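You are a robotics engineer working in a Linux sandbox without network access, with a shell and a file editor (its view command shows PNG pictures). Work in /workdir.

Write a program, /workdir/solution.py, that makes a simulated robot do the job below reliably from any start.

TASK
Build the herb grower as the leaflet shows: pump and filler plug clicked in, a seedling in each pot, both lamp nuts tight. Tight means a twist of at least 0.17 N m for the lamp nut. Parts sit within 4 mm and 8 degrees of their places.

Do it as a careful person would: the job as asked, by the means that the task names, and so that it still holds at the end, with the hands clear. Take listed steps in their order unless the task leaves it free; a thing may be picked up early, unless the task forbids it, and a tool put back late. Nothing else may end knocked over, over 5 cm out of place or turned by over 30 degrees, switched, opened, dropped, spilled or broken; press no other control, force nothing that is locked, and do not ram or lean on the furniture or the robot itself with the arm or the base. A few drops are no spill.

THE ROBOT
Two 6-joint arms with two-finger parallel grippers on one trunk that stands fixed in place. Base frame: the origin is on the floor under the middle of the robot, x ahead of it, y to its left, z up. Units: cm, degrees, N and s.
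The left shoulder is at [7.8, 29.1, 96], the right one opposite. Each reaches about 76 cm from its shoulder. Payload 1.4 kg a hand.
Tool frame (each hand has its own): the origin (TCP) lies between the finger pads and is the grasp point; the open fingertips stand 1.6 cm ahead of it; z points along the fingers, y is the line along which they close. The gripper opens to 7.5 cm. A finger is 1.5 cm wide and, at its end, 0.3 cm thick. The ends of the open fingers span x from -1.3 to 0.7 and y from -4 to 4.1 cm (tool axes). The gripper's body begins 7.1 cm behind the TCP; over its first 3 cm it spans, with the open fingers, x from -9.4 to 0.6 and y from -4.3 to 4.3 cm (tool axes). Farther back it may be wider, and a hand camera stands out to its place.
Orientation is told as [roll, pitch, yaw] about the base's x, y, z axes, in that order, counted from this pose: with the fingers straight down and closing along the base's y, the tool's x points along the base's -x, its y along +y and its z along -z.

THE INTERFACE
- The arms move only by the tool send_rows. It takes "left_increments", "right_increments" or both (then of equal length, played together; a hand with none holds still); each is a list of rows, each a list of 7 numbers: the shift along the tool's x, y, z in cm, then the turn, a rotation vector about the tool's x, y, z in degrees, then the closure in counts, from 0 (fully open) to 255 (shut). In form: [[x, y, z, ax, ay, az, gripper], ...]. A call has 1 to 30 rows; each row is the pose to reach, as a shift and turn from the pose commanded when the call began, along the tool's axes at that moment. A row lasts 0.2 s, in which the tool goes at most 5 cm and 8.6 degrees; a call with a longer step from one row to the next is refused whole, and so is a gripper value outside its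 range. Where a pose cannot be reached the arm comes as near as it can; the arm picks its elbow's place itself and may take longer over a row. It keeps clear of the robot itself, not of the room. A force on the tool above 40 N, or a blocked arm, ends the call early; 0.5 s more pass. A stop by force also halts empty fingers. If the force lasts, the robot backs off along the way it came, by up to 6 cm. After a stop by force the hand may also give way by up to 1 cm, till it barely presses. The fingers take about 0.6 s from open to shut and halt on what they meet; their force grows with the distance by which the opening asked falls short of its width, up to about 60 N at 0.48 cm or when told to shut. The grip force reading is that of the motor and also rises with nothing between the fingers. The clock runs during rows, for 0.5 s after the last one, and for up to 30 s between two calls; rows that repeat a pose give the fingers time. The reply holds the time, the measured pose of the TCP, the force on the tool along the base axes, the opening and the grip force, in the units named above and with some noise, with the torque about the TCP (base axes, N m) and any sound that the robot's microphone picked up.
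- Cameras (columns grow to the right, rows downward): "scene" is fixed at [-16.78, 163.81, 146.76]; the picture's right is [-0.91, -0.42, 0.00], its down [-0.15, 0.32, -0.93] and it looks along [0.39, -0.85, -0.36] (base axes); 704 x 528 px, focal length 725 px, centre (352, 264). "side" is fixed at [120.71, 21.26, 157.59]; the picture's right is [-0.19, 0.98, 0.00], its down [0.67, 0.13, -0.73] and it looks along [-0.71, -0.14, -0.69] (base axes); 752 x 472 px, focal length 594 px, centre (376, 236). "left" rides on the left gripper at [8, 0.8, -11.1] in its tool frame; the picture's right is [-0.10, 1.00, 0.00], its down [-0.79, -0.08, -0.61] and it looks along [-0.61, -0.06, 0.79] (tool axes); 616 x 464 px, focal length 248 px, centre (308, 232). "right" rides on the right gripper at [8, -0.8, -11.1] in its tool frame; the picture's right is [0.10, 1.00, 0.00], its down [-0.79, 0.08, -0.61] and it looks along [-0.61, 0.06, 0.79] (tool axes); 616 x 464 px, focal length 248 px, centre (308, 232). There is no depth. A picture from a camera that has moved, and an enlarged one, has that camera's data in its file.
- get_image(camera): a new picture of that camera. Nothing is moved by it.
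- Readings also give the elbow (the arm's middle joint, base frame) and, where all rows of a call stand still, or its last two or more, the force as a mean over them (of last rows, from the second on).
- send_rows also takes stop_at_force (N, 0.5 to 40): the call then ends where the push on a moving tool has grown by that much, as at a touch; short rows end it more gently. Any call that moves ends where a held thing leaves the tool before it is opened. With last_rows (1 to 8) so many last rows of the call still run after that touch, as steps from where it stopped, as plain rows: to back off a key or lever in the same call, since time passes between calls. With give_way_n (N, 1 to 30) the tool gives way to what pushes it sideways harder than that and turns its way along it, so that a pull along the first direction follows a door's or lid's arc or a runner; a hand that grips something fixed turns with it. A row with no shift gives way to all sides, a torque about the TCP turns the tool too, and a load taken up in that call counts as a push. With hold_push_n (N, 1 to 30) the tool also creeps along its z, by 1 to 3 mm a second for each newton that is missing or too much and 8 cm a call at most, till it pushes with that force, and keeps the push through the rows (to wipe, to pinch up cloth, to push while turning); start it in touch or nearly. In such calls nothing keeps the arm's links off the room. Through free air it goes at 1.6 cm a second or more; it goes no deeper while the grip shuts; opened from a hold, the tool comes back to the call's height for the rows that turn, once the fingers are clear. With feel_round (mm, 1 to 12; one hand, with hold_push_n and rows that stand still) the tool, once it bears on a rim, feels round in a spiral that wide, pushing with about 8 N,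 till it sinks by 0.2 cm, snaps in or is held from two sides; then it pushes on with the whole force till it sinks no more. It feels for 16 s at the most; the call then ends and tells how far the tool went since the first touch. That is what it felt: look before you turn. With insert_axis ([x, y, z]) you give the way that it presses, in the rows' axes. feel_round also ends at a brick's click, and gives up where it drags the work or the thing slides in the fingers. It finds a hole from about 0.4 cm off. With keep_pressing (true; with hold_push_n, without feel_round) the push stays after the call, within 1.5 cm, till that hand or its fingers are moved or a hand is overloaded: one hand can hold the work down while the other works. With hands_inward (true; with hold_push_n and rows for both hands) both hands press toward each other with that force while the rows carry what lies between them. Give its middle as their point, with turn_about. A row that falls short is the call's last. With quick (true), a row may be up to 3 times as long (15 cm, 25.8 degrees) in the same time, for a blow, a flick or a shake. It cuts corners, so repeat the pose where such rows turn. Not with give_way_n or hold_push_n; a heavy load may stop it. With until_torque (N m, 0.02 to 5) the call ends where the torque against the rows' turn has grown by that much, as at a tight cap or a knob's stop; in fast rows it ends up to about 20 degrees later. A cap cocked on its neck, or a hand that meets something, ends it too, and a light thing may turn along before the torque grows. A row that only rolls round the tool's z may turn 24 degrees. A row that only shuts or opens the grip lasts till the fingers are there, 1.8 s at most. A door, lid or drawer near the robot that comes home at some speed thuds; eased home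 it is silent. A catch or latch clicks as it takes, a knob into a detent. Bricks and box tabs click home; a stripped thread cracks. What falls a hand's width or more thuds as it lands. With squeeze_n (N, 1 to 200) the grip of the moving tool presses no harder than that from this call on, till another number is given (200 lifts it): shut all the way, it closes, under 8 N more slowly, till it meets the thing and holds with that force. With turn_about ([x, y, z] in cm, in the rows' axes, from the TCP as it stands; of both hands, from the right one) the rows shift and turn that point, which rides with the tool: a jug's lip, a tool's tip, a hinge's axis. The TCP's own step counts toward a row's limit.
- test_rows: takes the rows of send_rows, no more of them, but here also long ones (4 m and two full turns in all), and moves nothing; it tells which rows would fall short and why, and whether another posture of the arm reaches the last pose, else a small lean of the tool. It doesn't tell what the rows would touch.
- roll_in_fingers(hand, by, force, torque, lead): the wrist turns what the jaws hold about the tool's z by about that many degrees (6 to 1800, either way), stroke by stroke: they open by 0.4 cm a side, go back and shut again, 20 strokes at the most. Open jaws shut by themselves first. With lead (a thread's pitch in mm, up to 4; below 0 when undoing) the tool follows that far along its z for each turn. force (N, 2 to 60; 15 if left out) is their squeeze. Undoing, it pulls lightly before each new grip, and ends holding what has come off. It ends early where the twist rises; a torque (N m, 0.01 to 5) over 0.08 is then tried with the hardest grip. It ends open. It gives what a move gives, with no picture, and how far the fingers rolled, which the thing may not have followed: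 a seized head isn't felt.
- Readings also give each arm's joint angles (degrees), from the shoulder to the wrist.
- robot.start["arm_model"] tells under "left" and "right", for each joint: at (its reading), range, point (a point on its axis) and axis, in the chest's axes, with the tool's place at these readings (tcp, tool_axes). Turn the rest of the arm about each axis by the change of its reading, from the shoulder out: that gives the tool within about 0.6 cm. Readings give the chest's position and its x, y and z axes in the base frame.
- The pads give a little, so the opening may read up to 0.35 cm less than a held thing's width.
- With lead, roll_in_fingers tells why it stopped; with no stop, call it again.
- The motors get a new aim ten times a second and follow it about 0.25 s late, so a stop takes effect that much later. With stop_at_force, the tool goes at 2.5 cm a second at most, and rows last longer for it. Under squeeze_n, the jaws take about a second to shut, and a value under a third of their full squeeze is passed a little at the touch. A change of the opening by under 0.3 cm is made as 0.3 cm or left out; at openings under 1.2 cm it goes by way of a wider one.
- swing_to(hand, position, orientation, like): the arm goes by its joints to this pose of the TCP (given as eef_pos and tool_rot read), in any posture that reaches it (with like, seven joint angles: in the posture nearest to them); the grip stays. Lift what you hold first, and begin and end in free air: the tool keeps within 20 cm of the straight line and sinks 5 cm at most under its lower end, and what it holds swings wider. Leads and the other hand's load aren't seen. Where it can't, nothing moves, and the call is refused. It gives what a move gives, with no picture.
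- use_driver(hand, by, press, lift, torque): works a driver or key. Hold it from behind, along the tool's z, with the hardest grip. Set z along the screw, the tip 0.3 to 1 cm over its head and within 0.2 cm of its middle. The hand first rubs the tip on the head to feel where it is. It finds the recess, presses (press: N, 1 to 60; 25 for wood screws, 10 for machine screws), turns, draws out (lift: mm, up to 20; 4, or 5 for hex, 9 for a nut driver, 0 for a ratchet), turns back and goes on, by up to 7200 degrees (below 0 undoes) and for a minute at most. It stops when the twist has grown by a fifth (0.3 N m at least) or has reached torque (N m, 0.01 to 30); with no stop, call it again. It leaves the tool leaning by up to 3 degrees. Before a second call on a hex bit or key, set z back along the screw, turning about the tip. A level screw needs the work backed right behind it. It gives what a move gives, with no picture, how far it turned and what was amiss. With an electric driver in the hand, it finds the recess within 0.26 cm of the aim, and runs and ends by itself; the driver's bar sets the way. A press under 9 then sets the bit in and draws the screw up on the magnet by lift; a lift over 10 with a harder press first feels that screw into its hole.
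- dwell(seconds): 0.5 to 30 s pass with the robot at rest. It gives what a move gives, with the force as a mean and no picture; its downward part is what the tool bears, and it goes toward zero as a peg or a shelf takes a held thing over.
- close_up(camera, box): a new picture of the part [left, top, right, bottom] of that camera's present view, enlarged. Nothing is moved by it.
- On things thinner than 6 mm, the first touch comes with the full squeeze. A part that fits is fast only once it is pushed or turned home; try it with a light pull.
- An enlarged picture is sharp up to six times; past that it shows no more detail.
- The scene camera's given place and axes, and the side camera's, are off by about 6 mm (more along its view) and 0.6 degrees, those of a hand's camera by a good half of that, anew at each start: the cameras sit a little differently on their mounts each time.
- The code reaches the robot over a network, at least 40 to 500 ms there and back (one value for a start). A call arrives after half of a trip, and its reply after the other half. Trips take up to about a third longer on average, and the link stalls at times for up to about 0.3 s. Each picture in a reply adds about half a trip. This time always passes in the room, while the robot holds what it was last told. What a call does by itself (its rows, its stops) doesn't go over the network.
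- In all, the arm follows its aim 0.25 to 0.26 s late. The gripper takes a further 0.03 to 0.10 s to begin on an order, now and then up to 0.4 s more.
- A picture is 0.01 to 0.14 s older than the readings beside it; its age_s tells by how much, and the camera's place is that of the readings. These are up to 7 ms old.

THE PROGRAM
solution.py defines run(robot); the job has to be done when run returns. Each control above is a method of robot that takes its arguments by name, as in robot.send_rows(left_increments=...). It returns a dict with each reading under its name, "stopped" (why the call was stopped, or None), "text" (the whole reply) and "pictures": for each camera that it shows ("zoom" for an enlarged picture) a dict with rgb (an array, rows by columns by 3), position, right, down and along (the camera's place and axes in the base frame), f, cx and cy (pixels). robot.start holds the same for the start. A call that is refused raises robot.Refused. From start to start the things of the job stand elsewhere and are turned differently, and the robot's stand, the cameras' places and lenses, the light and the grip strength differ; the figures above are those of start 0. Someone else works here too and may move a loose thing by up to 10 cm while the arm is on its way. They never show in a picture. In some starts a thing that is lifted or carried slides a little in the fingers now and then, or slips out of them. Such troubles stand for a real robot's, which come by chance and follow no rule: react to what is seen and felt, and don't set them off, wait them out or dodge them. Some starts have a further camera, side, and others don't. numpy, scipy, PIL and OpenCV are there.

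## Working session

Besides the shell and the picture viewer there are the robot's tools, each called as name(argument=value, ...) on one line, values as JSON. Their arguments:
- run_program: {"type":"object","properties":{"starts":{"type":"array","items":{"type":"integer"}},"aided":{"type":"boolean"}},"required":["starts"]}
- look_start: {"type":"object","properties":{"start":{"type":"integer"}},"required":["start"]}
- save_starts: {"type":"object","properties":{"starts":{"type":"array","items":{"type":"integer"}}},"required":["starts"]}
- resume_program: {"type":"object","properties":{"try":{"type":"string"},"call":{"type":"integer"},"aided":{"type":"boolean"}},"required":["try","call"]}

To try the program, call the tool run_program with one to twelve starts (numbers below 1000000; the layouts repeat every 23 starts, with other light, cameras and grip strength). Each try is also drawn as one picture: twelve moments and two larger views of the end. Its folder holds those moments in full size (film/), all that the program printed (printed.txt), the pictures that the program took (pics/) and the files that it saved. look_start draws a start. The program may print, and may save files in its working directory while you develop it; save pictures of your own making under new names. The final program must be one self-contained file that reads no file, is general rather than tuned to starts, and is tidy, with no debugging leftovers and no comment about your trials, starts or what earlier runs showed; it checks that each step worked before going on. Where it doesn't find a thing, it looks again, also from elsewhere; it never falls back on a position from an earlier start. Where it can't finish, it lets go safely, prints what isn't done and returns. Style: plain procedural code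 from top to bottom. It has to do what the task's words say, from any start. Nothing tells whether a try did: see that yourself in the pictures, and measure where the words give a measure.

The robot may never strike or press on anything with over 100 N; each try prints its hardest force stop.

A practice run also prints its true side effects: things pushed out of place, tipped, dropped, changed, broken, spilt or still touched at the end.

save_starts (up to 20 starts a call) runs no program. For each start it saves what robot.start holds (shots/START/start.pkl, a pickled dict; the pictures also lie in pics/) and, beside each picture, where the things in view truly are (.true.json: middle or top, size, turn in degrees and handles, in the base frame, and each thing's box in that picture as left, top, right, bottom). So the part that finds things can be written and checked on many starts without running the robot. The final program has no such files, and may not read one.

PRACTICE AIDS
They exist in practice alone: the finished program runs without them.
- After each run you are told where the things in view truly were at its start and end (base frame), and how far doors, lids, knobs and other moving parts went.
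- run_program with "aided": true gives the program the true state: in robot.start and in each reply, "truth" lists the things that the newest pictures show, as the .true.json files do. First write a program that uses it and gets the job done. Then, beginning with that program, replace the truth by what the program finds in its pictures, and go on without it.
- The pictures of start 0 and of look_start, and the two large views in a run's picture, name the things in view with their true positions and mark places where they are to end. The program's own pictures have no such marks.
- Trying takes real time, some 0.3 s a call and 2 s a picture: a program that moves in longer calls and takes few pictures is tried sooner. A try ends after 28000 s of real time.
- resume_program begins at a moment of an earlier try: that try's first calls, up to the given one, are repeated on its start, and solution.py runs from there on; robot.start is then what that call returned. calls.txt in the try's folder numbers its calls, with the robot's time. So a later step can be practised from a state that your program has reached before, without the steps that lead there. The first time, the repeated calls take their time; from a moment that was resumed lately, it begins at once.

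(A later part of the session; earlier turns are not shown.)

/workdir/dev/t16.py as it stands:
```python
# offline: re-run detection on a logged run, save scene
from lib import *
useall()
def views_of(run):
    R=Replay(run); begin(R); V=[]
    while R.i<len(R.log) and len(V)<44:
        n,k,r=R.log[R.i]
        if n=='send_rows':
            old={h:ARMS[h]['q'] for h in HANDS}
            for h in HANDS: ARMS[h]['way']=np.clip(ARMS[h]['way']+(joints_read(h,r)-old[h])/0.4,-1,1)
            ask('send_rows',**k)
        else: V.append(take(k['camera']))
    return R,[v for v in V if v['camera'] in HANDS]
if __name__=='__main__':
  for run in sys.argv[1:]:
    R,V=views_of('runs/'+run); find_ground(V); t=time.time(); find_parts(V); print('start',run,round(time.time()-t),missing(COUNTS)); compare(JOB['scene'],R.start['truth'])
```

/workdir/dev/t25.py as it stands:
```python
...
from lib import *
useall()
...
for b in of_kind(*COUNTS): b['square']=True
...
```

```bash
cd /workdir && cat src/find.py src/fit.py src/see.py
```

```text
# ---------------------------------------------------------------- finding the parts

LOOK_ALIKES = (("tank",), ("deck",), ("bar",), ("plug",), ("nut",), ("pot", "pump", "seedling"), ("post",))
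ALL_NUDGES = np.vstack([np.zeros(6), np.eye(6), -np.eye(6)])
LEVEL_NUDGES = ALL_NUDGES[~ALL_NUDGES[:, 2:5].any(1)]


def resting(kind, x, y, floor, tilt, yaw):
    """A part with its middle over a place, its axis tilted toward a direction and its lowest point on a floor."""
    form, R = SHAPES[kind], turn([0, 0, yaw]) @ turn([0, tilt, 0])
    middle = R @ form["middle"]
    return dict(kind=kind, shape=form, T=pose([x - middle[0], y - middle[1], floor - (form["points"] @ R[2]).min()], R))


def colour_map(views, z, known):
    """For each cell of the map at a height, how far the views agree on each colour there, leaving out known solids."""
    total = np.zeros((*MAP_SIZE, OTHER + 1), np.float32)
    for view in views:
        shown = np.float32(~view["hidden"])
        for pixels, depth in (project(view, points) for points in known):
            if depth.max() > 1:
                cv2.fillConvexPoly(shown, cv2.convexHull(np.int32(np.round(pixels[depth > 1]))), 0)
        rgb, weight = from_above(view, view["smooth"], z), from_above(view, cv2.erode(shown, None), z) * sharpness(view, z)
        total[weight > 0.1] += colours_of(rgb[weight > 0.1] * view["gain"]) * weight[weight > 0.1, None]
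    return total / (total[..., OTHER:] + 0.2)


def likely_places(kind, colours):
    """Places and directions at which a colour map looks most like a part from above."""
    size = int(SHAPES[kind]["radius"] / CELL) + 8
    cells = (np.indices((2 * size + 1,) * 2).reshape(2, -1).T - size) * CELL
    rays = unit(np.c_[cells, np.full(len(cells), -500)])
    best, yaws = np.zeros(MAP_SIZE, np.float32), np.zeros(MAP_SIZE)
    for yaw in range(0, 180, 4) if size > 25 else (0,):
        seen = cast(500 * UP, rays, [resting(kind, 0, 0, 0, RESTS[kind][0], yaw)])[2].reshape(2 * size + 1, -1)
        inside = seen != OTHER
        around = ndimage.binary_dilation(inside, iterations=7) & ~ndimage.binary_dilation(inside, iterations=2)
        score = sum(cv2.filter2D(colours[..., colour] ** 2, -1, (seen == colour) / inside.sum() - around / around.sum())
                    for colour in np.unique(seen[inside]))
        yaws[score > best] = yaw
        best = np.maximum(best, score)
    peaks = (best == ndimage.maximum_filter(best, 13)) & (best > 0.12) & JOB["on table"]
    return np.c_[MAP[peaks], yaws[peaks]][np.argsort(-best[peaks])]


def best_views(views, point, count=6):
    """The nearest views that show a point."""
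    def shows(view):
        pixel, depth = project(view, point)
        return in_picture(view, pixel, depth, 10) and not view["hidden"][int(pixel[1]), int(pixel[0])]
    return sorted(filter(shows, views), key=lambda view: np.linalg.norm(view["eye"]["T"][:3, 3] - point) / view["f"])[:count]


def patches_of(views, point, radius, scene):
    """Bundles of sight lines round a point, with the colours seen and what the known things explain of them."""
    patches = []
    spacing = max(0.3, radius / 25)
    for view in views:
        origin = view["eye"]["T"][:3, 3]
        across = np.linalg.svd([point - origin])[2][1:]
        grid = np.mgrid[-radius:radius:spacing, -radius:radius:spacing].reshape(2, -1).T
        points = point + grid[np.linalg.norm(grid, axis=1) < radius] @ across
        pixels, depth = project(view, points)
        u, v = np.clip(np.round(pixels), 0, view["size"] - 1).astype(int).T
        keep = in_picture(view, pixels, depth) & ~view["hidden"][v, u]
        rays, suits = unit(points[keep] - origin), colours_of(view["smooth"][v[keep], u[keep]] * view["gain"])
        suits[:, OTHER] = 0.5
        depth, _, colour = cast(origin, rays, scene)
        patches.append(dict(origin=origin, rays=rays, suits=suits, depth=depth, area=spacing ** 2 / len(views),
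                            explained=suits[np.arange(len(rays)), colour]))
    return patches


def likeness(body, patches):
    """How much more of the patches a body would explain, and how much of them it would cover, in cm2."""
    gain, area = 0.0, 0.0
    for patch in patches:
        depth, _, colour = cast(patch["origin"], patch["rays"], [body])
        k = np.flatnonzero(depth < patch["depth"])
        gain += (patch["suits"][k, colour[k]] - patch["explained"][k]).sum() * patch["area"]
        area += len(k) * patch["area"]
    return gain, area


def identify(views, guesses, nudges):
    """The part that best explains what the views show at one place, from guesses that are nudged about and fitted."""
    radius = max(guess["shape"]["radius"] for guess in guesses)
    patches = patches_of(views, np.mean([middle_of(guess) for guess in guesses], axis=0), radius + 2, JOB["scene"])
    tried = []
    for guess in sorted(guesses, key=lambda guess: -likeness(guess, patches)[0]):
        if len(tried) < 5 and all(other["kind"] != guess["kind"] or angle(other["T"][:3, 2], guess["T"][:3, 2]) > 40
                                  for other in tried):
            for step in (1.0, 1.0, 0.7, 0.5, 0.3) * (len(nudges) // 6):
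                nudged = [shifted(about(middle_of(guess), by[3:] * 40 / radius) @ guess["T"], by[:3]) for by in step * nudges]
                guess["T"] = max(nudged, key=lambda T: likeness(dict(guess, T=T), patches)[0])
            tried.append(fitted(guess, views, patches))
    best = max(tried, key=merit)
    if best["kind"] in ("pump", "post", "plug"):
        tried.append(fitted(dict(best, T=best["T"] @ about(best["shape"]["middle"] - 0.25 * UP, [180, 0, 0])), views, patches))
    print('     ',middle_of(best),len(views),*['%s %d g%.1f s%.2f m%.2f|'%(g['kind'],angle(g['T'][:3,2],UP),g['gain'],g['gain']/(g['area']+.01),g['match']) for g in sorted(tried,key=merit)[::-1][:3]])  # DEV
    return max(tried, key=merit)


def fitted(guess, views, patches):
    tilting = 40 / max(guess["shape"]["radius"], 2)
    fit(views, [alone(guess, 1.5, 1.5, 0.7, tilting, tilting, 30)], JOB["scene"], (1.0, 0.7, 0.4, 0.25), True)
    guess["gain"], guess["area"] = likeness(guess, patches)
    return guess


def merit(guess):
    return guess["gain"] * (0.3 + guess["match"])


def admit(body, views, least):
    """Add a part to the scene if it fits well enough, set squarely on its floor if it fits about as well that way."""
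    if body["match"] > least and body["gain"] > 0.3 + 0.3 * body["area"]:
        kind, T, middle = body["kind"], body["T"], middle_of(body)
        tilt = min((tilt for tilt in RESTS[kind] if tilt != 45), key=lambda tilt: abs(tilt - angle(T[:3, 2], UP)))
        yaw = np.degrees(np.arctan2(*T[1::-1, 2 if tilt % 180 else 0]))
        square = min((resting(kind, *middle[:2], JOB["table"] + floor, tilt, yaw) for floor in (0, 0.9, 1.7)),
                     key=lambda one: math.dist(middle_of(one), middle))
        fit(views, [alone(square, 0.5, 0.5, 0.02, 0.02, 0.02, 10)], JOB["scene"], (0.5, 0.25), True)
        body["square"] = square["match"] > body["match"] - 0.08
        JOB["scene"].append(dict(body, T=square["T"]) if body["square"] else body)


def of_kind(*kinds):
    return [body for body in JOB["scene"] if body["kind"] in kinds]


def missing(kinds):
    return [kind for kind in kinds for _ in range(COUNTS[kind] - len(of_kind(kind)))]


def find_parts(views):
    """Add to the scene those missing parts that the views show lying free, the plainest first."""
    for kinds, least in itertools.product(LOOK_ALIKES, (0.72, 0.6, 0.45)):
        if not missing(kinds):
            continue
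        z = JOB["table"] + HEIGHTS[kinds[0]]
        known = [apply(body["T"], body["shape"]["skin"]) for body in of_kind(*COUNTS, "board")]
        for x, y, yaw in likely_places(kinds[0], colour_map(views, z, known))[:len(missing(kinds)) + 3]:
            near = best_views(views, np.array([x, y, z]))
            guesses = [resting(kind, x, y, JOB["table"] + floor, tilt, yaw + spin) for kind in sorted(set(missing(kinds)))
                       for tilt in RESTS[kind] for floor in ((0.5, 1.6) if kind == "post" else (0.1, 0.9))
                       for spin in (range(0, 360, 180 if kind == "post" else 30) if tilt % 180 else (0,))]
            if guesses and len(near) > 1:
                admit(identify(near, guesses, LEVEL_NUDGES), near, least)


def find_fallen(views, kind, place):
    """Add to the scene a part that lies anyhow near a place, on or in other things: there the views show its colour unexplained."""
    form = SHAPES[kind]
    points = np.mgrid[-20:20:0.8, -20:20:0.8, 0.6:23:0.8].reshape(3, -1).T + [*place[:2], JOB["table"]]
    room = clearances(points, JOB["scene"], 5)
    points = points[(room > 0.2) & (room < min(form["radius"] + 1, 5))]
    votes, voters = np.zeros(len(points)), np.full(len(points), 0.5)
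    for view in views:
        origin, (pixels, depth) = view["eye"]["T"][:3, 3], project(view, points)
        u, v = np.clip(np.round(pixels), 0, view["size"] - 1).astype(int).T
        met, _, colour = cast(origin, unit(points - origin), JOB["scene"])
        suits = colours_of(view["smooth"][v, u] * view["gain"])
        shown = in_picture(view, pixels, depth) & ~view["hidden"][v, u] & (met > np.linalg.norm(points - origin, axis=1))
        votes += shown * suits[:, form["solids"][0]["colour"]] * (1 - 0.6 * suits[np.arange(len(points)), colour])
        voters += shown
    votes /= voters
    wanted = len(missing([kind]))
    for _ in range(3):
        if len(missing([kind])) < wanted or np.sum(votes > 0.5) < 3:
            return
        cloud = points[votes > max(0.5, 0.75 * votes.max())]
        cloud = cloud[max(KDTree(cloud).query_ball_point(cloud, form["radius"]), key=len)]
        middle = cloud.mean(0)
        yaw = np.degrees(np.arctan2(*np.linalg.svd(cloud - middle, full_matrices=False)[2][0, 1::-1]))
        turns = [turn([0, 0, yaw + spin]) @ turn([0, tilt, 0]) for tilt in (0, 40, 65, 90, 115, 140, 180)
                 for spin in (range(0, 360, 30) if tilt % 180 else (0,))]
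        near = best_views(views, middle)
        if len(near) > 1:
            admit(identify(near, [dict(kind=kind, shape=form, T=pose(middle, R) @ pose(-form["middle"])) for R in turns], ALL_NUDGES), near, 0.5)
        votes[np.linalg.norm(points - middle, axis=1) < form["radius"] + 1] = 0


def forget(body):
    JOB["scene"] = [other for other in JOB["scene"] if other is not body]


# ---------------------------------------------------------------- fitting shapes to pictures

CONTRASTS = np.array([[0.33, 0.7, -0.35], [0.33, -0.7, -0.35], [0.33, 0.0, 0.7]], np.float32)
SWELL = 0.04  # how much fatter or thinner than its shape a thing may look


def outline(body, view, scene):
    """Points on the edges of a body that a view should show, with the colours expected on both sides.

    A face that is seen nearly edge on mirrors the room, so no colour is expected of it."""
    origin = view["eye"]["T"][:3, 3]
    eye = apply(inv(body["T"]), origin)
    a, b, left, right = body["shape"]["edges"].transpose(1, 0, 2)
    sees_left, sees_right = ((eye - a) * left).sum(1) > 0, ((eye - a) * right).sum(1) > 0
    shown = (sees_left != sees_right) | (sees_left & ((left * right).sum(1) < 0.5))
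    a, b = a[shown], b[shown]
    spacing = np.maximum(4 * np.linalg.norm((a + b) / 2 - eye, axis=1) / view["f"], 0.05 + body["shape"]["radius"] / 80)
    local, which = along_edges(a, b, spacing)
    points = apply(body["T"], local)
    pixels, depth = project(view, points)
    keep = in_picture(view, pixels, depth)
    if keep.sum() < 6:
        return None
    local, points, pixels, depth, which = local[keep], points[keep], pixels[keep], depth[keep], which[keep]
    tangent = unit(project(view, points + 0.01 * unit(b - a)[which] @ body["T"][:3, :3].T)[0] - pixels)
    normal = tangent[:, ::-1] * [1, -1]
    scale = view["f"] / depth
    aside = np.maximum(1.2, 0.05 * scale)[:, None] * normal
    bodies = [body] + [other for other in scene if other is not body] + view["arms"]
    met, who, colour = [v.reshape(5, -1) for v in
                        cast(origin, rays_of(view, np.vstack([pixels + k * aside for k in (0, -1, 1, -3, 3)])), bodies)]
    distance = np.linalg.norm(points - origin, axis=1)
    covered = (who > 0) & (met < distance - 0.3) & (who >= len(bodies) - len(view["arms"]))
    keep = (met[0] > distance - 0.15) & ~covered.any(0) & (who[1:3] == 0).any(0)
    keep &= (colour[1] != colour[2]) | ~np.isin(colour[1], (BLACK, BROWN))
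    colour[1:3][(who[1:3] == who[3:]) & (np.abs(met[1:3] - met[3:]) * scale > 7 * np.linalg.norm(aside, axis=1))] = OTHER
    if keep.sum() < 6:
        return None
    return dict(body=body, view=view, local=local[keep], pixels=pixels[keep], normal=normal[keep], scale=scale[keep],
                colours=colour[1:3, keep].T, outward=(who[1, keep] == 0) * 1.0 - (who[2, keep] == 0))


def search_edges(line, reach):
    """Look across an outline, `reach` cm to either side, for the three likeliest edges at each point."""
    step = np.maximum(0.6, reach * line["scale"] / 14)
    steps = np.arange(-17, 18)
    across = line["pixels"][:, None] + (step[:, None] * steps)[..., None] * line["normal"][:, None]
    sideways = (line["normal"][:, ::-1] * [1, -1] * np.maximum(1.2, 0.04 * line["scale"])[:, None])[:, None]
    rgb = sum(sample(line["view"]["smooth"], across + k * sideways) * line["view"]["gain"] for k in (-1, 0, 1)) / 3
    slope = np.linalg.norm((rgb[:, 2:] - rgb[:, :-2]) @ CONTRASTS, axis=2)
    before, here, after = slope[:, 1:-3], slope[:, 2:-2], slope[:, 3:-1]
    place = (steps[3:-3] + np.clip(0.5 * (after - before) / np.maximum(2 * here - before - after, 1e-3), -0.5, 0.5))
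    place *= step[:, None]
    score = here ** 2 / (here ** 2 + 12.0 ** 2) * (here >= before) * (here > after) * (here > 4)
    score *= np.abs(place) < (reach * line["scale"] + 2)[:, None]
    suits = np.take_along_axis(colours_of(rgb), line["colours"][:, None], 2)
    unknown = line["colours"] == OTHER
    suits -= 0.7 * suits[..., ::-1] * (unknown > unknown[:, ::-1])[:, None]
    score *= (0.15 + 0.85 * suits[:, :-6, 0]) * (0.15 + 0.85 * suits[:, 6:, 1])
    best = np.argsort(-score, axis=1)[:, :3]
    line["found"], line["score"] = np.take_along_axis(place, best, 1), np.take_along_axis(score, best, 1)


def alone(body, *doubt):
    """A group of one body, with its doubt told about its middle."""
    return [body], doubt, pose(middle_of(body))


def fit(views, groups, scene, reaches=(0.6, 0.25, 0.1), steady=False):
    """Move bodies, and within their doubt the cameras, till the outlines lie on the edges in the pictures.

    A group holds bodies that move as one, how far they may be from where they are believed to be, in cm and degrees,
    and the frame in which that is told. Each body is given the number of its outline points in view, the share of
    them that found an edge, and that share for the direction in which it is least."""
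    eyes = {id(view["eye"]): view["eye"] for view in views}.values()
    bodies = [body for group in groups for body in group[0]]
    groups = groups + [([eye], (1e-3, 1e-3) if steady else eye["doubt"], eye["T"]) for eye in eyes]
    pivots = [frame[:3, 3].copy() for _, _, frame in groups]
    number = {id(thing): i for i, group in enumerate(groups) for thing in group[0]}
    firmness = block_diag(*[frame[:3, :3] / half ** 2 @ frame[:3, :3].T for _, doubt, frame in groups
                            for half in np.repeat(doubt, 6 // len(doubt)).reshape(2, 3)])
    slots, moved = np.arange(len(firmness)).reshape(-1, 6), np.zeros(len(firmness))
    lines = []
    for reach in reaches:
        lines = [line for view in views for body in bodies for line in [outline(body, view, scene)] if line]
        for line in lines:
            search_edges(line, reach)
        for width in np.array([0.7, 0.5, 0.35, 0.25, 0.2]) * reach:
            H, g = firmness.copy(), -firmness @ moved
            for line in lines:
                body, view = line["body"], line["view"]
                C = view["eye"]["T"]
                points = apply(body["T"], line["local"])
                pixels, depth = project(view, points)
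                misses = line["found"] - ((pixels - line["pixels"]) * line["normal"]).sum(1)[:, None]
                trust = line["score"] / (1 + misses ** 2 / (1 + (1.5 * width * line["scale"][:, None]) ** 2)) ** 2
                pick = np.arange(len(trust)), trust.argmax(1)
                noise = np.hypot(0.6, 0.03 * line["scale"])
                line["off"] = np.where(line["score"][pick] > 0.08, np.abs(misses[pick]) / noise, np.inf)
                weight = trust[pick] / noise ** 2 / (3 + len(noise) / (10 * body["shape"]["radius"]))
                pull = np.c_[view["f"] * line["normal"], -((pixels - view["centre"]) * line["normal"]).sum(1)]
                pull = line["pull"] = pull / np.maximum(depth, 1)[:, None] @ C[:3, :3].T
                i, j = number[id(body)], number[id(view["eye"])]
                J = np.c_[pull, np.radians(np.cross(points - pivots[i], pull)), -pull, -np.radians(np.cross(points - pivots[j], pull))]
                k, swell = np.r_[slots[i], slots[j]], SWELL * line["outward"] * line["scale"]
                weighed = (J - np.outer(swell, swell * weight @ J) / (1 + swell * weight @ swell)) * weight[:, None]
                H[np.ix_(k, k)] += weighed.T @ J
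                g[k] += weighed.T @ misses[pick]
            change = np.linalg.solve(H, g)
            moved += change
            for group, pivot, step in zip(groups, pivots, change.reshape(-1, 6)):
                for thing in group[0]:
                    thing["T"] = shifted(about(pivot, step[3:]) @ thing["T"], step[:3])
                pivot += step[:3]
    for body in bodies:
        off = np.concatenate([line["off"] for line in lines if line["body"] is body] + [[np.inf]])
        pull = unit(np.vstack([line["pull"] for line in lines if line["body"] is body] + [UP]))
        near = off < 3.5
        shares = np.linalg.eigvals(np.linalg.solve(pull.T @ pull + np.eye(3), pull[near].T @ pull[near] + near.mean() * np.eye(3)))
        body.update(seen=len(off) - 1, match=np.mean(off < 2), weakest=shares.real.min())
    return lines


# ---------------------------------------------------------------- taking pictures

def project(view, points):
    """Pixel places and depths of points in a view."""
    C = view["eye"]["T"]
    local = (points - C[:3, 3]) @ C[:3, :3]
    depth = np.maximum(local[..., 2], 0.3)
    return view["f"] * local[..., :2] / depth[..., None] + view["centre"], local[..., 2]


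def rays_of(view, pixels):
    flat = (pixels - view["centre"]) / view["f"]
    return unit(np.c_[flat, np.ones(len(flat))]) @ view["eye"]["T"][:3, :3].T


def in_picture(view, pixels, depth, border=3):
    return (depth > 2) & np.all((pixels > border) & (pixels < view["size"] - 1 - border), axis=-1)


def sample(image, pixels):
    pixels = pixels.astype(np.float32)
    return cv2.remap(image, pixels[..., 0], pixels[..., 1], cv2.INTER_LINEAR, borderMode=cv2.BORDER_REPLICATE)


def ramp(values, nought, full):
    return np.clip((values - nought) / (full - nought), 0, 1)


def colours_of(rgb):
    """How well pixels, times their camera's gain, suit each of the named colours, from 0 to 1, along a last axis."""
    r, g, b = np.moveaxis(np.log(rgb + np.float32(12)), -1, 0)
    light = (r + g + b) / 3
    leaf = ramp(g - r, 0.05, 0.2) * ramp(g - b, 0.08, 0.25)
    blue = ramp(b - r, 0.3, 0.6) * ramp(b - g, 0.12, 0.3)
    plain = (1 - leaf) * (1 - blue)
    dark, ruddy = np.maximum(plain * ramp(light, 4.45, 4.0), ramp(light, 3.6, 3.2)), ramp(r - g, 0.12, 0.26)
    return np.stack([dark * (1 - 0.3 * ruddy),
                     dark * (0.7 + 0.3 * ruddy),
                     leaf * ramp(b - r, -0.5, -0.25),
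                     blue,
                     plain * ramp(light, 4.2, 4.7) * ramp(b - r, -0.26, -0.13),
                     plain * ramp(light, 3.8, 4.2) * ramp(b - r, -0.36, -0.16),
                     plain * ramp(light, 3.9, 4.3) * ramp(b - r, -0.13, -0.28),
                     np.ones_like(light)], axis=-1)


def covered_by(view, bodies):
    """The part of a picture that these bodies cover, with a rim round it."""
    u, v = np.meshgrid(np.arange(3.5, view["size"][0], 8), np.arange(3.5, view["size"][1], 8))
    who = cast(view["eye"]["T"][:3, 3], rays_of(view, np.c_[u.ravel(), v.ravel()]), bodies)[1].reshape(u.shape)
    return cv2.resize(cv2.dilate((who >= 0).astype(np.uint8), np.ones((3, 3))), tuple(view["size"].tolist())) > 0


def camera_now(camera):
    """A camera as it stands, without a picture."""
    lens = JOB["lenses"][camera]
    if camera in HANDS:
        return dict(lens, eye=dict(T=ARMS[camera]["T"] @ ARMS[camera]["mount"] @ seat_of(camera), doubt=(0.08, 0.1)))
    return dict(lens, eye=dict(T=lens["T"], doubt=(0.2, 0.06)))


def take(camera, points=None):
    """A view from a camera: the whole picture, or the part round some points, enlarged."""
    view = dict(camera_now(camera), camera=camera)
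    if points is None:
        picture = JOB["robot"].get_image(camera=camera)["pictures"][camera]
    else:
        pixels = np.clip(project(view, points)[0], 0, view["size"])
        half = np.clip((np.ptp(pixels, axis=0) / view["size"]).max(), 1 / 6, 1) * view["size"] / 2
        middle = np.clip((pixels.min(0) + pixels.max(0)) / 2, half, view["size"] - half)
        box = np.round(np.r_[middle - half, middle + half]).astype(int).tolist()
        picture = JOB["robot"].close_up(camera=camera, box=box)["pictures"]["zoom"]
    view.update(lens_of(picture), rgb=picture["rgb"], arms=robot_bodies("left") + robot_bodies("right"))
    if camera in HANDS:
        arm = ARMS[camera]
        view.update(q=arm["q"], way=arm["way"], read=camera_read(picture))
        view["eye"]["T"] = arm["mend"] @ view["read"] @ seat_of(camera)
    view.update(hidden=covered_by(view, view["arms"]), smooth=cv2.GaussianBlur(view["rgb"], (0, 0), 0.6))
    return view
```

```bash
cd /workdir && cat dev/wrap.py dev/build.sh dev/rep.sh dev/y1.py dev/t24.py dev/t28.py dev/lib.py dev/show.sh; ls runs | tail -30
```

```text
import pickle, time, sys, os, traceback
np.set_printoptions(precision=2, suppress=True, linewidth=200)
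DEV = dict(log=[], n=0, t0=time.time())
def _strip(r):
    return {**{k: v for k, v in r.items() if k != 'arm_model'}, 'pictures': {c: {k: v for k, v in p.items() if k != 'rgb'} for c, p in r['pictures'].items()}}
class _Proxy:
    def __init__(s, robot): s.r = robot; s.start = robot.start; s.Refused = robot.Refused
    def __getattr__(s, name):
        def f(**kw):
            try: r = getattr(s.r, name)(**kw)
            except s.Refused as e:
                print('REFUSED', name, e); raise
            DEV['n'] += 1; pickle.dump((name, kw, _strip(r)), DEV['log']); DEV['log'].flush()
            if r.get('truth'): DEV['truth'] = r['truth']
            if r.get('stopped'): print('    STOP', r['stopped'])
            extra = [l for l in r['text'].split('\n') if not l.startswith(('stopped', 'time', 'left_', 'right_', 'chest', 'taken', 'left joints', 'right joints', 'truth'))]
            if any(extra) and name == 'send_rows': print('    #%d' % DEV['n'], ' | '.join(extra)[:260])
            return r
        return f
def say(*a): print('[%d %.0fs]' % (DEV['n'], JOB['reply']['time']), *[round(float(x), 2) if isinstance(x, float) else x for x in a], flush=True)
def keep(tag=''):
    if not DEV.get('replay'): pickle.dump(({k: v for k, v in JOB.items() if k not in ('robot', 'reply', 'views')}, ARMS), open('state_%d.pkl' % DEV['n'], 'wb'))
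    say('kept', tag)
def restore(robot, run, n):
    import glob
    J, A = pickle.load(open('/workdir/runs/%s/state_%d.pkl' % (run, n), 'rb'))
    JOB.clear(); JOB.update(J, robot=robot); ARMS.update(A); note(robot.start); DEV['n'] = n
    for b in of_kind(*COUNTS): b['shape'] = SHAPES[b['kind']]
    for l in JOB['lenses'].values(): l['gain'] = np.float32(l['gain'])
    for b in of_kind('tank', 'pump', 'plug', 'nut'):
        if b.get('done') or b['kind'] == 'tank': b['fast'] = True
    for a in ARMS.values(): a.setdefault('aim', a['T']); a.setdefault('lead', np.zeros(6))
def shot(views, lines, tag=''):
    ims = []
    for v in views:
        im = np.uint8(255 * np.clip((v['smooth'] * v['gain'])[..., ::-1] / 255, 0, 1) ** 0.7).copy()
        for l in lines:
            if l['view'] is v:
                for q, g in zip(project(v, apply(l['body']['T'], l['local']))[0], l['off'] < 2): cv2.circle(im, (int(q[0] * 16), int(q[1] * 16)), 14, (255, 255, 0) if g else (0, 0, 255), -1, cv2.LINE_AA, 4)
        im = cv2.resize(im, (616, 464)); cv2.putText(im, '%d %s %s' % (DEV['n'], v['camera'], tag), (4, 20), 0, 0.7, (0, 255, 255), 2); ims.append(im)
    if ims: cv2.imwrite('f%04d.jpg' % DEV['n'], np.hstack(ims))
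NAMES = {'grower tank': 'tank', 'pot deck': 'deck', 'grow pot': 'pot', 'seedling plug': 'seedling', 'lamp post': 'post', 'lamp bar': 'bar', 'water pump': 'pump', 'filler plug': 'plug', 'lamp nut': 'nut'}
def dump_route(hand, goal):
    pickle.dump(({k: v for k, v in JOB.items() if k not in ('robot', 'reply')}, ARMS, hand, goal), open('route_%d.pkl' % DEV['n'], 'wb'))
def resumed(robot):
    if 'RESUME' in globals(): restore(robot, *RESUME); globals().update(begin=lambda r: 0, get_to_know=lambda: 0)
def final_truth():
    if DEV.get('truth'):
        for c in HANDS:
            take(c)
            for t in DEV['truth']: DEV.setdefault('all', {})[t['name'], tuple(t['centre'])] = t
        T = [t for t in DEV['all'].values() if t['name'] == 'grower tank'][0]; F = inv(pose(np.array(T['centre']) - 3 * UP, turn(T['yaw'] * UP)))
        print('FINAL', *['%s %s %s |' % (NAMES.get(t['name']), apply(F, t['centre']).round(1), t['tilt']) for k, t in sorted(DEV['all'].items())])
def truly(b, truth=None):
    c = middle_of(b); L = [t for t in truth or DEV.get('truth') or [] if NAMES.get(t['name']) == b['kind']]
    if not L: return ''
    t = min(L, key=lambda t: np.linalg.norm(c - t['centre']))
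    return 'err %s tilt %.1f/%s' % (c - t['centre'], angle(b['T'][:3, 2], UP), t['tilt'])
_print = print
def print(*a, **k):
    k.pop('flush', 0)
    if 'out' not in DEV: DEV['out'] = open('log.txt', 'w')
    _print(*a, file=DEV['out'], flush=True, **k)
_run = run
def run(robot):
    DEV.update(log=open('calls.pkl', 'wb'), n=0, t0=time.time(), truth=robot.start.get('truth'))
    pickle.dump(robot.start, DEV['log'])
    try: _run(_Proxy(robot))
    except Exception: print(traceback.format_exc()); _print(traceback.format_exc()[-700:])
    finally:
        _print('real %.0f s, cpu %.0f s, %d MB' % (time.time() - DEV['t0'], time.process_time(), __import__('resource').getrusage(0).ru_maxrss / 1024))
#!/bin/bash
# usage: build.sh [dev file replacing job's run]
cd /workdir; : > tmp/sol.py
for f in kin geo hand parts arms see fit calib survey ground find plan skills seat job; do [ -f src/$f.py ] && cat src/$f.py >> tmp/sol.py; done
if [ "$1" = final ]; then grep -v '# DEV$' tmp/sol.py > solution.py; else cat tmp/sol.py "$@" dev/wrap.py > solution.py; fi
python -m py_compile solution.py; wc -l solution.py
#!/bin/bash
# summary of runs
for d in /workdir/runs/$1_start*; do echo "== $(basename $d) $(tail -1 $d/printed.txt | cut -c1-200) $(grep END $d/log.txt)"; grep -E "TROUBLE|looked|Traceback|Error|thud|crack|grower|REFUSED|STOP|Not done" $d/log.txt | cut -c1-${2:-170} | head -${3:-14}; done
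_r2 = run
def run(robot):
    DEV['soft'] = abs(robot.start['truth'][0]['centre'][0] + sum(robot.start['left_eef_pos'])) * 100 % 4 < 1
    _r2(robot)
from lib import *
s,L=calls('runs/'+sys.argv[1])
for n in map(int,sys.argv[2:]):
    name,kw,r=L[n-1]
    print(n,name,{k:(v if not k.endswith('increments') else [[round(x,2) for x in row] for row in v][:3]+[len(v)]) for k,v in kw.items()})
    print('\n'.join('    '+l for l in r['text'].split('\n') if not l.startswith(('truth','chest')) and 'elbow' not in l and 'joint' not in l)[:1500])
from lib import *
useall()
def say(*a): print(*a)
def truly(*a): return ''
J,A=pickle.load(open(sys.argv[1],'rb')); JOB.update(J); ARMS.update(A)
for b in JOB['scene']: print(b['kind'], middle_of(b), end=' | ')
print()
bar=of_kind('bar')[0]; tank=of_kind('tank')[0]
seat=tank['T']@leaning(tank,pose([0,0,17.35]))
T=bar['T']; far=np.sign(T[:2,1]@T[:2,3])
others = world_of([body for body in JOB["scene"] if body["kind"] not in ("table", "mat", "bar", "nut")], [])
for x in (-14.5,0,14.5):
  for pull in range(0,11):
    drawn = T @ (about(np.array([-0.6 * x, 0, 0]), -np.degrees(far * pull / (1.6 * x)) * UP) if x else pose([0, -far * pull, 0]))
    t=time.time(); plan=plan_moves(bar,seat,[],drawn); p0=plan_moves(bar,drawn,[],drawn)
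    print(x,pull,apply(drawn,[x,0,0]),'room %.2f'%room_of([dict(bar,T=drawn)],others), plan and (plan[0],plan[1][:3,3],round(plan[3],1)), '|', p0 and (p0[0],p0[1][:3,3],p0[1][:3,2],round(p0[3],1)),'%.1fs'%(time.time()-t))
import sys,json,glob,pickle,os
sys.path.insert(0,'/workdir/src'); sys.path.insert(0,'/workdir/dev')
from kin import *
from mont import mont
np.set_printoptions(precision=2,suppress=True,linewidth=200)
def load(run):
    run=glob.glob(f'/workdir/runs/{run:03d}_*')[0] if isinstance(run,int) else run
    L=pickle.load(open(run+'/log.pkl','rb'))
    fs=[f for f in sorted(glob.glob(run+'/pics/*.png')) if not os.path.basename(f).startswith('000')]
    P=[l for l in L if l['pics']]
    assert len(fs)==len(P),(len(fs),len(P))
    out=[]
    for f,l in zip(fs,P):
        p=dict(list(l['pics'].values())[0]); p['file']=f; p['cam']=l['kw']['camera']; p['read']=l['read']; p['truth']=l['truth']; p['n']=l['n'];p['cmd']=l['cmd']
        p['C']=pose(p['position'],Rotation.from_matrix(np.array([p['right'],p['down'],p['along']]).T).as_matrix())
        out.append(p)
    return L,out
def proj(p,X,C=None):
    c=apply(inv(p['C'] if C is None else C),X)
    return np.stack([p['f']*c[...,0]/c[...,2]+p['cx']-0.5,p['f']*c[...,1]/c[...,2]+p['cy']-0.5],-1)
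def rectify(p,T,ur,vr,s=20,C=None,gamma=1,grid=1,im=None):
    u,v=np.meshgrid(np.arange(ur[0],ur[1],1/s),np.arange(vr[0],vr[1],1/s))
    uv=proj(p,apply(T,np.stack([u,v,u*0],-1)),C).astype(np.float32)
    if im is None: im=cv2.imread(p['file'])
    o=cv2.remap(im,uv[...,0],uv[...,1],cv2.INTER_CUBIC)
    o=(255*(o/255.)**gamma).astype(np.uint8)
    g=o.copy()
    if grid:
      for a in np.arange(np.ceil(ur[0]/grid)*grid,ur[1],grid):
        x=int(round((a-ur[0])*s)); cv2.line(g,(x,0),(x,9999),(0,0,255) if abs(a)<1e-6 else (255,255,0),1); cv2.putText(o,'%g'%a,(x+1,10),0,0.33,(0,0,255),1)
      for a in np.arange(np.ceil(vr[0]/grid)*grid,vr[1],grid):
        y=int(round((a-vr[0])*s)); cv2.line(g,(0,y),(9999,y),(0,0,255) if abs(a)<1e-6 else (255,255,0),1); cv2.putText(o,'%g'%a,(1,y-1),0,0.33,(0,0,255),1)
    return cv2.addWeighted(o,0.72,g,0.28,0)
def use(*fs):
    import __main__
    for f in fs: exec(compile(open('/workdir/'+f).read(),f,'exec'),__main__.__dict__)
def toview(p,eye=None):
    return dict(lab=cv2.cvtColor(cv2.GaussianBlur(cv2.imread(p['file']),(0,0),0.7),cv2.COLOR_BGR2Lab),f=p['f'],centre=np.array([p['cx'],p['cy']])-0.5,eye=eye or dict(T=p['C'].copy(),doubt=(1,1)),arms=[],p=p)
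def draw(view,lines,s=1,project=None):
    import __main__
    im=cv2.resize(cv2.cvtColor(view['lab'],cv2.COLOR_Lab2BGR),None,fx=s,fy=s,interpolation=cv2.INTER_CUBIC)
    for l in lines:
        if l['view'] is view:
            px=(__main__.project(view,apply(l['body']['T'],l['local']))[0]+0.5)*s-0.5
            for q,g in zip(px,l.get('good',np.ones(len(px)))): cv2.circle(im,(int(q[0]*16),int(q[1]*16)),10,(255,255,0) if g else (0,0,255),-1,cv2.LINE_AA,4)
    return im
import time
SRC=['kin','geo','hand','parts','arms','see','fit','calib','survey','ground','find','plan','skills','seat','job']
def useall(): use(*[f'src/{f}.py' for f in SRC if os.path.exists(f'/workdir/src/{f}.py')])
def calls(run):
    if os.path.exists(run+'/log.pkl'): return pickle.load(open(run+'/log.pkl','rb'))
    f=open(run+'/calls.pkl','rb'); L=[]
    try:
        while 1: L.append(pickle.load(f))
    except Exception: return L[0],L[1:]
class Done(Exception): pass
class Replay:
    class Refused(Exception): pass
    def __init__(s,run):
        s.run=run; s.start,s.log=calls(run); s.i=0; s.k=0
        s.fs=[f for f in sorted(glob.glob(run+'/pics/*.png')) if not os.path.basename(f).startswith('000_')]
    def __getattr__(s,name):
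        def f(**kw):
            if s.i>=len(s.log): raise Done('end of log')
            n,k,r=s.log[s.i]; s.i+=1
            if n!=name or k.get('camera')!=kw.get('camera'): raise Done(f'diverged at {s.i}: {n} vs {name}')
            r=dict(r,pictures={c:dict(p) for c,p in r['pictures'].items()})
            for p in r['pictures'].values(): p['rgb']=cv2.imread(s.fs[s.k])[...,::-1].copy(); s.k+=1
            return r
        return f
def loadcal(s):
    import __main__ as m
    V,F,X,J,A,truth=pickle.load(open(f'/workdir/tmp/cal{s}.pkl','rb')); m.JOB.clear(); m.JOB.update(J); m.ARMS.update(A)
    B=m.robot_bodies('left')+m.robot_bodies('right')
    for v in V+F: v['arms']=[dict(b,T=T) for b,T in zip(B,v['arms'])]
    return V,F,X,truth

def overlay(view,bodies,scene=None,s=1):
    import __main__ as m
    im=cv2.resize(view['rgb'][...,::-1].copy(),None,fx=s,fy=s,interpolation=cv2.INTER_CUBIC)
    for b in bodies:
        l=m.outline(b,view,scene or bodies)
        if l:
            for q in (l['pixels']+0.5)*s-0.5: cv2.circle(im,(int(q[0]*16),int(q[1]*16)),10,(255,255,0),-1,cv2.LINE_AA,4)
    return im
NAMES={'grower tank':'tank','pot deck':'deck','grow pot':'pot','seedling plug':'seedling','lamp post':'post','lamp bar':'bar','water pump':'pump','filler plug':'plug','lamp nut':'nut'}
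def tcentre(b):
    return apply(b['T'],[0,0,3.35] if b['kind']=='seedling' else b['shape']['middle'])
def compare(scene,truth):
    tank=[b for b in scene if b['kind']=='tank'][0]; tt=[t for t in truth if t['name']=='grower tank'][0]
    off=np.array(tt['centre'])-tcentre(tank); pairs=[]
    for t in truth:
        c=[b for b in scene if b['kind']==NAMES.get(t['name'])]
        b=min(c,key=lambda b:np.linalg.norm(tcentre(b)+off-t['centre'])) if c else None
        if b is None or np.linalg.norm(tcentre(b)+off-t['centre'])>3: print('  MISSING',t['name'],t['centre'],t['tilt']); continue
        tilt=angle(b['T'][:3,2],UP)
        if abs(tilt-t['tilt'])>12: print('  TILT',t['name'],t['centre'],t['tilt'],round(tilt))
        pairs.append((b,t))
    return pairs
#!/bin/bash
# usage: show.sh RUN cols width [n...]
cd /workdir; r=$1; c=$2; w=$3; shift 3; rm -f tmp/g.png
[ $# = 0 ] && set -- $(ls runs/$r | grep '^f[0-9]' | sed 's/f0*//;s/.jpg//')
python dev/fm.py $r $c $w "$@"
038_start3
038_start5
038_start6
038_start7
038_start8
038_start9
039_start0
040_start0
041_start0
042_start0
043_start0
044_start0
045_start0
046_start0
047_start2
048_start1
048_start13
048_start14
048_start15
048_start16
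048_start17
048_start18
048_start19
048_start20
048_start21
048_start3
048_start6
mock0
mock4
mock5
```

```bash
cd /workdir && for s in 3 13 18; do echo == $s; awk '/take seedling/{p=1} /take post|site/{p=0} p' runs/048_start$s/log.txt | grep -E "take|fingers|STOP|TROUBLE" | cut -c1-110 | head -40; done; cat dev/t25.py 2>/dev/null | head -30; ls dev; cat runs/045_start0/log.txt | tail -70 | cut -c1-160
```

```text
== 3
[290 431s] take seedling left 22.09 [ 42.45 -20.93  77.19] tilt 0 tool [ 0.5  -0.41 -0.77] rest False
[298 449s]    fingers 3.16 0.1 [-0.63  1.75  0.03]
[299 450s]    fingers 2.58 16.1 [-1.24  1.42  0.54]
[300 451s]    fingers 2.49 5.7 [-0.88  1.44  0.58]
[308 464s]    fingers 3.69 0.0 [-0.53 -0.05  0.35]
[309 465s]    fingers 3.69 0.1 [-0.18 -0.31 -0.02]
[314 466s] take seedling right 21.05 [ 45.44 -37.43  78.11] tilt 0 tool [ 0.35 -0.54 -0.77] rest False
[322 487s]    fingers 3.16 0.0 [-0.87 -0.21  0.57]
[323 488s]    fingers 2.84 4.9 [0.58 0.73 0.87]
[324 489s]    fingers 2.84 5.4 [ 0.13 -0.1   0.37]
[336 504s]    fingers 3.74 0.1 [-0.36 -0.1  -0.15]
[337 505s]    fingers 3.74 0.0 [ 0.46  0.22 -0.29]
[342 506s] take seedling right 20.39 [ 53.24 -47.76  77.21] tilt 0 tool [ 0.42 -0.27 -0.87] rest False
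[349 521s]    fingers 3.25 0.0 [-1.75  0.62  0.05]
[350 522s]    fingers 2.89 3.1 [-0.67  0.38  0.41]
[351 523s]    fingers 2.89 2.5 [-1.33  0.21  0.6 ]
[352 524s]    fingers 3.19 0.0 [-1.49  0.62  0.29]
[353 525s]    fingers 2.86 3.5 [-0.73  0.01  0.06]
[354 526s]    fingers 2.86 3.9 [-0.79  0.29  0.37]
[362 538s]    fingers 3.76 0.0 [-2.07 -1.21 -0.19]
[363 539s]    fingers 3.76 0.0 [-0.93 -0.29  0.12]
[368 540s] take seedling right 19.93 [ 55.87 -41.22  77.2 ] tilt 0 tool [ 0.35 -0.24 -0.91] rest False
[375 554s]    fingers 3.16 0.0 [ 0.55 -0.18  0.25]
[376 555s]    fingers 2.84 4.8 [-1.44  0.04  0.48]
[377 556s]    fingers 2.84 4.6 [-1.1   0.21  0.65]
[385 567s]    fingers 3.74 0.1 [-2.06 -0.85 -0.52]
[386 568s]    fingers 3.74 0.2 [-1.04 -0.52 -0.19]
== 13
[310 467s] take seedling left 20.04 [ 39.19 -19.15  78.21] tilt 0 tool [ 0.24 -0.44 -0.87] rest False
[318 483s]    fingers 3.15 0.0 [ 1.44 -2.09 -0.48]
[319 485s]    fingers 2.58 2.2 [-0.47  0.79  0.05]
[320 486s]    fingers 2.64 4.5 [ 1.4  -2.11  0.76]
[328 499s]    fingers 3.72 0.1 [-0.87  0.09  0.28]
[329 499s]    fingers 3.72 0.0 [-0.64 -0.56  0.22]
[334 501s] take seedling left 22.04 [ 39.17 -26.13  78.21] tilt 0 tool [ 0.23 -0.67 -0.71] rest False
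[342 516s]    fingers 3.23 0.2 [ 0.09 -0.29  0.46]
[343 518s]    fingers 2.96 2.0 [-1.33  2.57  0.43]
[344 518s]    fingers 2.96 1.5 [-1.01  1.63  0.48]
[345 520s]    fingers 3.26 0.0 [ 0.44 -0.55  0.35]
[346 521s]    fingers 2.91 2.9 [-0.29  0.9   0.04]
[347 522s]    fingers 2.91 2.8 [-0.36  0.6   0.46]
[355 534s]    fingers 3.71 0.1 [-0.79 -0.08  0.49]
[356 535s]    fingers 3.71 0.1 [ 0.04  0.01 -0.13]
[361 536s] take seedling right 20.38 [ 52.64 -37.22  77.32] tilt 0 tool [ 0.51  0.26 -0.82] rest False
[371 554s]    fingers 3.2 0.0 [-0.48 -0.03  0.63]
[372 555s]    fingers 2.87 4.2 [ 1.14 -0.51 -0.18]
[373 556s]    fingers 2.87 4.1 [-0.01 -0.23  0.39]
[384 570s]    fingers 3.77 0.0 [-1.51 -1.13  0.17]
[385 571s]    fingers 3.77 0.0 [-0.96 -0.54 -0.14]
[390 573s] take seedling right 21.68 [ 66.06 -30.96  77.31] tilt 0 tool [ 0.5  -0.02 -0.87] rest False
[399 588s]    fingers 3.18 0.0 [ 0.93 -0.07  0.08]
[400 589s]    fingers 2.86 4.3 [0.88 0.17 0.7 ]
[401 590s]    fingers 2.86 5.0 [ 0.86 -0.05  1.21]
[410 602s]    fingers 3.76 0.1 [0.48 0.59 0.33]
[411 603s]    fingers 3.76 0.0 [-0.84 -0.04  0.31]
== 18
[343 554s] take seedling left 21.17 [ 42.91 -21.46  78.11] tilt 0 tool [ 0.4  -0.5  -0.77] rest False
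[351 570s]    fingers 3.22 0.1 [-0.86  1.52  0.14]
[352 572s]    fingers 2.89 4.6 [-0.59  0.57 -0.05]
[353 572s]    fingers 2.89 4.6 [-0.35  0.13  0.01]
[360 585s]    fingers 3.7 0.1 [ 0.88 -0.15  0.14]
[361 586s]    fingers 3.7 0.1 [ 0.3  -0.13  0.42]
[366 587s] take seedling right 22.05 [ 49.65 -29.34  78.11] tilt 0 tool [ 0.43 -0.56 -0.71] rest False
[374 609s]    fingers 3.18 0.0 [-0.45 -0.29  0.88]
[375 610s]    fingers 2.89 3.8 [0.62 0.6  1.37]
[376 611s]    fingers 2.89 4.3 [0.49 0.16 1.6 ]
[383 624s]    fingers 3.77 0.0 [-1.03 -1.31  0.17]
[384 624s]    fingers 3.77 0.2 [-0.64 -0.61 -0.02]
[389 626s] take seedling right 20.57 [ 53.95 -39.2   77.22] tilt 0 tool [ 0.32 -0.39 -0.87] rest False
[396 643s]    fingers 3.18 0.1 [-0.32 -0.03  0.35]
[397 644s]    fingers 2.85 5.3 [-1.45 -0.08  0.73]
[398 645s]    fingers 2.85 4.5 [-1.13  0.36  0.41]
[406 657s]    fingers 3.77 0.0 [-0.23  0.27 -0.11]
[407 658s]    fingers 3.77 0.1 [0.62 1.07 0.35]
[412 660s] take seedling right 21.87 [ 66.42 -31.44  77.21] tilt 0 tool [ 0.49  0.3  -0.82] rest False
[419 675s]    fingers 3.15 0.1 [ 1.65 -0.19  0.3 ]
[420 676s]    fingers 2.55 19.5 [-1.64  0.08  0.55]
[421 677s]    fingers 2.55 4.8 [-0.56 -0.2  -0.01]
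[429 690s]    fingers 3.77 0.1 [-0.91 -0.03  0.15]
[430 690s]    fingers 3.77 0.1 [-0.38  0.14  0.31]
import resource,os
def mem(tag):
    print('MEM',tag,d,flush=True)
    except Exception: pass
from lib import *
useall()
import t16, __main__ as M
t16.__dict__.update({k:v for k,v in M.__dict__.items() if not k.startswith('__')})
mem('import')
R,V=t16.views_of('runs/013_start3'); mem('views')
def wrapf(n):
    f=globals()[n]
    def g(*a,**k):
        t=time.time(); r=f(*a,**k); mem(n+' %.1f'%(time.time()-t)); return r
    globals()[n]=g
for n in ('tracks','adjust','find_table','find_board','find_fittings','find_parts'): wrapf(n)
find_ground(V); find_parts(V); print(missing(COUNTS))
for b in of_kind(*COUNTS): b['square']=True
t=of_kind('tank')[0]
for k in ('pump','deck','bar'):
    b=of_kind(k)[0]; plan_moves(b,t['T']@pose([0,0,{'pump':.8,'deck':5.3,'bar':17.4}[k]]),free_rests(b)); mem('plan '+k)
barreach.py
build.sh
design.py
dims.py
dims2.py
e1.py
e2.py
e3.py
e4.py
e5.py
expbase.py
fitj.py
fm.py
free.py
gt.py
lib.py
mock.py
mont.py
pba.py
pba2.py
pba3.py
pm.py
rep.sh
s1.py
s2.py
s3.py
sfm.py
shapes0.py
show.sh
sub.py
survey.py
t1.py
t10.py
t11.py
t12.py
t13.py
t14.py
t15.py
t16.py
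t17.py
t18.py
t19.py
t2.py
t20.py
t21.py
t22.py
t23.py
t24.py
t25.py
t26.py
t27.py
t28.py
t3.py
t4.py
t5.py
t6.py
t7.py
t8.py
t9.py
tcal.py
track.py
truths.py
tsweep.py
wrap.py
x1.py
x2.py
x3.py
y1.py
y2.pycat: runs/045_start0/log.txt: No such file or directory
```

```bash
cd /workdir && ls runs/045_start0 runs/044_start0; cat runs/045_start0/printed.txt | cut -c1-220 | head -70; cat dev/x3.py dev/y2.py; cat runs/044_start0/printed.txt | cut -c1-200 | head -50
```

```text
runs/044_start0:
calls.txt
film.png
printed.txt
solution.py

runs/045_start0:
calls.txt
film.png
printed.txt
solution.py
146 158 1 3.18>2.85/4.9(1.3) 3.15>2.85/5.2(1.2) 3.24>2.91/3.2(1.0) 3.21>2.88/4.3(0.8) 3.18>2.91/2.2(1.2) 3.21>2.88/4.0(0.8) 3.18>2.88/4.9(1.3)! 3.18>2.85/5.6(1.3)! 3.15>2.91/2.9(1.2) 3.21>2.88/4.0(1.3) 3.18>2.85/5.3(1.1)
def wiggle(hand):
    arm = ARMS[hand]; command, rests = arm["command"], []
    for side in (2, -2):
        send({hand: [chain(hand, joints_for(hand, command) + side * STICKING)[0]] * 3 + [command] * 2})
        rests.append(arm["read"])
    D = inv(command) @ between(*rests, 0.5)
    say('wiggle', D[:3, 3], turn_of(D), gap(*rests))
def run(robot):
    begin(robot); hand = 'left'; arm = ARMS[hand]
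    follow(hand, by_joints(hand, arm['true'], joints_for(hand, pose([45, 30, 95], tool_turn(20, 30)))))
    wiggle(hand)
    for anchor in (0, 1, 1):
        try: follow(hand, by_joints(hand, arm['true'], arm['true'] + [8, 4, -6, 10, 10, 10]), stop_at_force=0.5)
        except Trouble as e: say('stopped', e)
        if anchor:
            r = JOB['reply']
            t = ask('swing_to', hand=hand, position=r[hand + '_eef_pos'], orientation=r[hand + '_tool_rot'], like=r[hand + '_joint angles'])
            say(t['stopped'], gap(arm['command'], arm['read']), t['text'][:200] if anchor else '')
        wiggle(hand)
def raw(hand, counts, n=1, **kw):
    r = JOB['robot'].send_rows(**{hand + '_increments': [[0] * 6 + [counts]] * n}, **kw)
    _print('%.1f' % r['time'], 'asked %.2f' % (7.5 - counts / 34.3), kw, r[hand + '_grip_width'], r[hand + '_grip_force'], r[hand + '_eef_pos'], r['stopped'])
def run(robot):
    JOB['robot'] = robot
    n = len(os.listdir('/workdir/tmp/cnt')); open('/workdir/tmp/cnt/%d' % n, 'w')
    c = (189, 255, 162)[n]
    raw('left', c, squeeze_n=5); raw('left', c, squeeze_n=5)
    robot.close_up(camera='left', box=[228, 130, 428, 280])
146 255 1 3.18>2.85/4.9(1.0) 3.15>2.85/5.2(0.9) 3.24>2.97/1.2(1.0) 3.18>2.85/5.2(1.0) 3.15>2.85/5.2(1.2) 3.24>2.91/3.3(0.9) 3.21>2.88/4.3(1.2) 3.18>2.85/4.3(1.4) 3.15>2.91/3.3(0.9) 3.21>2.88/3.9(1.0) 
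```

```bash
cd /workdir && cat runs/045_start0/calls.txt | tail -40 | cut -c1-260; tail -30 runs/045_start0/solution.py | head -5; grep -n "146" runs/045_start0/solution.py | head; cat dev/x2.py
```

```text
376 604.1 s send_rows
377 605.0 s send_rows
378 606.3 s send_rows
379 607.3 s send_rows
380 608.3 s send_rows
381 609.6 s send_rows
382 610.5 s send_rows
383 611.5 s send_rows
384 612.3 s send_rows
385 613.3 s send_rows
386 614.3 s send_rows
387 615.5 s send_rows
388 616.5 s send_rows
389 617.5 s send_rows
390 618.3 s send_rows
391 619.3 s send_rows
392 620.2 s send_rows
393 621.0 s send_rows
394 622.0 s send_rows
395 623.0 s send_rows
396 624.0 s send_rows
397 624.9 s send_rows
398 625.7 s send_rows
399 626.5 s send_rows
400 627.5 s send_rows
401 628.4 s send_rows
402 629.7 s send_rows
403 630.7 s send_rows
404 631.7 s send_rows
405 632.7 s send_rows
406 633.6 s send_rows
407 634.6 s send_rows
408 635.5 s send_rows
409 636.3 s send_rows
410 637.3 s send_rows
411 638.1 s send_rows
412 639.0 s send_rows
413 640.0 s send_rows
414 641.3 s send_rows
415 642.3 s send_rows
import os
def run(robot):
    def g(cs, sq):
        return robot.send_rows(right_increments=[[0,0,0,0,0,0,c] for c in cs], squeeze_n=sq)
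    n = len(os.listdir('/workdir/tmp/cnt')); open('/workdir/tmp/cnt/%d' % n, 'w')
6:    c0, c, sq = ((146, 255, 1), (146, 158, 1), (149, 255, 2))[n]
def run(robot):
    restore(robot, '026_start0', 509)
    tank = of_kind('tank')[0]; hand = 'left'; arm = ARMS[hand]; nut = arm['load']
    post = max(of_kind('post'), key=lambda b: b['T'][1, 3])
    first, last = arc_of(hand, post); g = inv(arm['grasp'])
    c = np.array([52.0, 27.72, 94.05])
    for i, step in enumerate((13, 13, 17, 17, 22, 22)):
        regrip(hand, 3.8, arc(hand, c, g, last, first, step), quick=True)
        say('  back', miss_of(hand, pose(c, turn(first * UP)) @ g), arm['moment'])
        regrip(hand, 0, arc(hand, c, g, first, last, step, push=1), squeeze_n=9, quick=True)
        say('turned', i, miss_of(hand, pose(c, turn(last * UP)) @ g), arm['force'], arm['moment'], arm['width'], JOB['reply']['left_grip_force'], nut_truth(nut))
        c[2] = max(c[2] - 0.04, 93.55)
```

```bash
cd /workdir && grep -h -E "STOP" runs/048_*/log.txt | sort | uniq -c | sort -rn | head -20; grep -n -B6 -A6 "STOP" runs/048_start19/log.txt | cut -c1-250 | head -60
```

```text
      2     STOP stopped in row 6 (right hand): the held thing left the tool; the commanded pose is now the measured one
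      2     STOP stopped in row 6 (left hand): the held thing left the tool; the commanded pose is now the measured one
      1     STOP stopped in row 10 (right hand): the held thing left the tool; the commanded pose is now the measured one
588-[733 1234s] turned 1890 [-1.09 -0.08 -0.75 -4.24  6.55 14.79] [2.2 1.2 6. ] [0.   0.01 0.07] 2.39
589-[735 1240s] turned 2025 [-0.99 -0.01 -0.73 -4.2   6.27 14.71] [-4.2 -3.4  3.3] [-0.09  0.03  0.01] 2.46
590-[736 1241s]    fingers 3.76 0.1 [-3.41 -4.89  1.66]
591-[738 1241s]   refit nut n220 m0.98 w0.98 err [  0.52 -30.6   -0.22] tilt 0.2/0 |
592-[738 1241s] nut height [0.02 0.09 0.06] centre [52.52 -7.8  93.65]
593-[741 1249s] turned 2160 [-0.98 -0.01 -0.77 -4.07  6.64 14.87] [-3.7 -5.9  4.7] [-0.1   0.02  0.05] 2.37
594:    STOP stopped in row 10 (right hand): the held thing left the tool; the commanded pose is now the measured one
595-[744 1257s] TROUBLE stopped in row 10 (right hand): the held thing left the tool; the commanded pose is now the measured one
596-Trouble: stopped in row 10 (right hand): the held thing left the tool; the commanded pose is now the measured one
597-[744 1257s] kept STEP
598-[746 1257s]   refit tank n232 m0.59 w0.34 err [ 0.07 -0.07 -0.03] tilt 0.1/0 |
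599-[746 1257s] WATCH tank 232 0.59 0.34 | deck 286 0.96 0.82 | bar 673 0.95 0.95 | plug 43 0.95 0.69 | nut 55 0.96 0.74 | nut 108 0.80 0.89 | pot 57 0.90 0.63 | pot 52 0.94 0.65 | pot 49 0.92 0.65 | pot 42 0.91 0.67 | pump 0 0.00 0.00 | seedling 19 
600-[746 1257s] arc right 455 320 [ 0.77  0.   -0.64]
```

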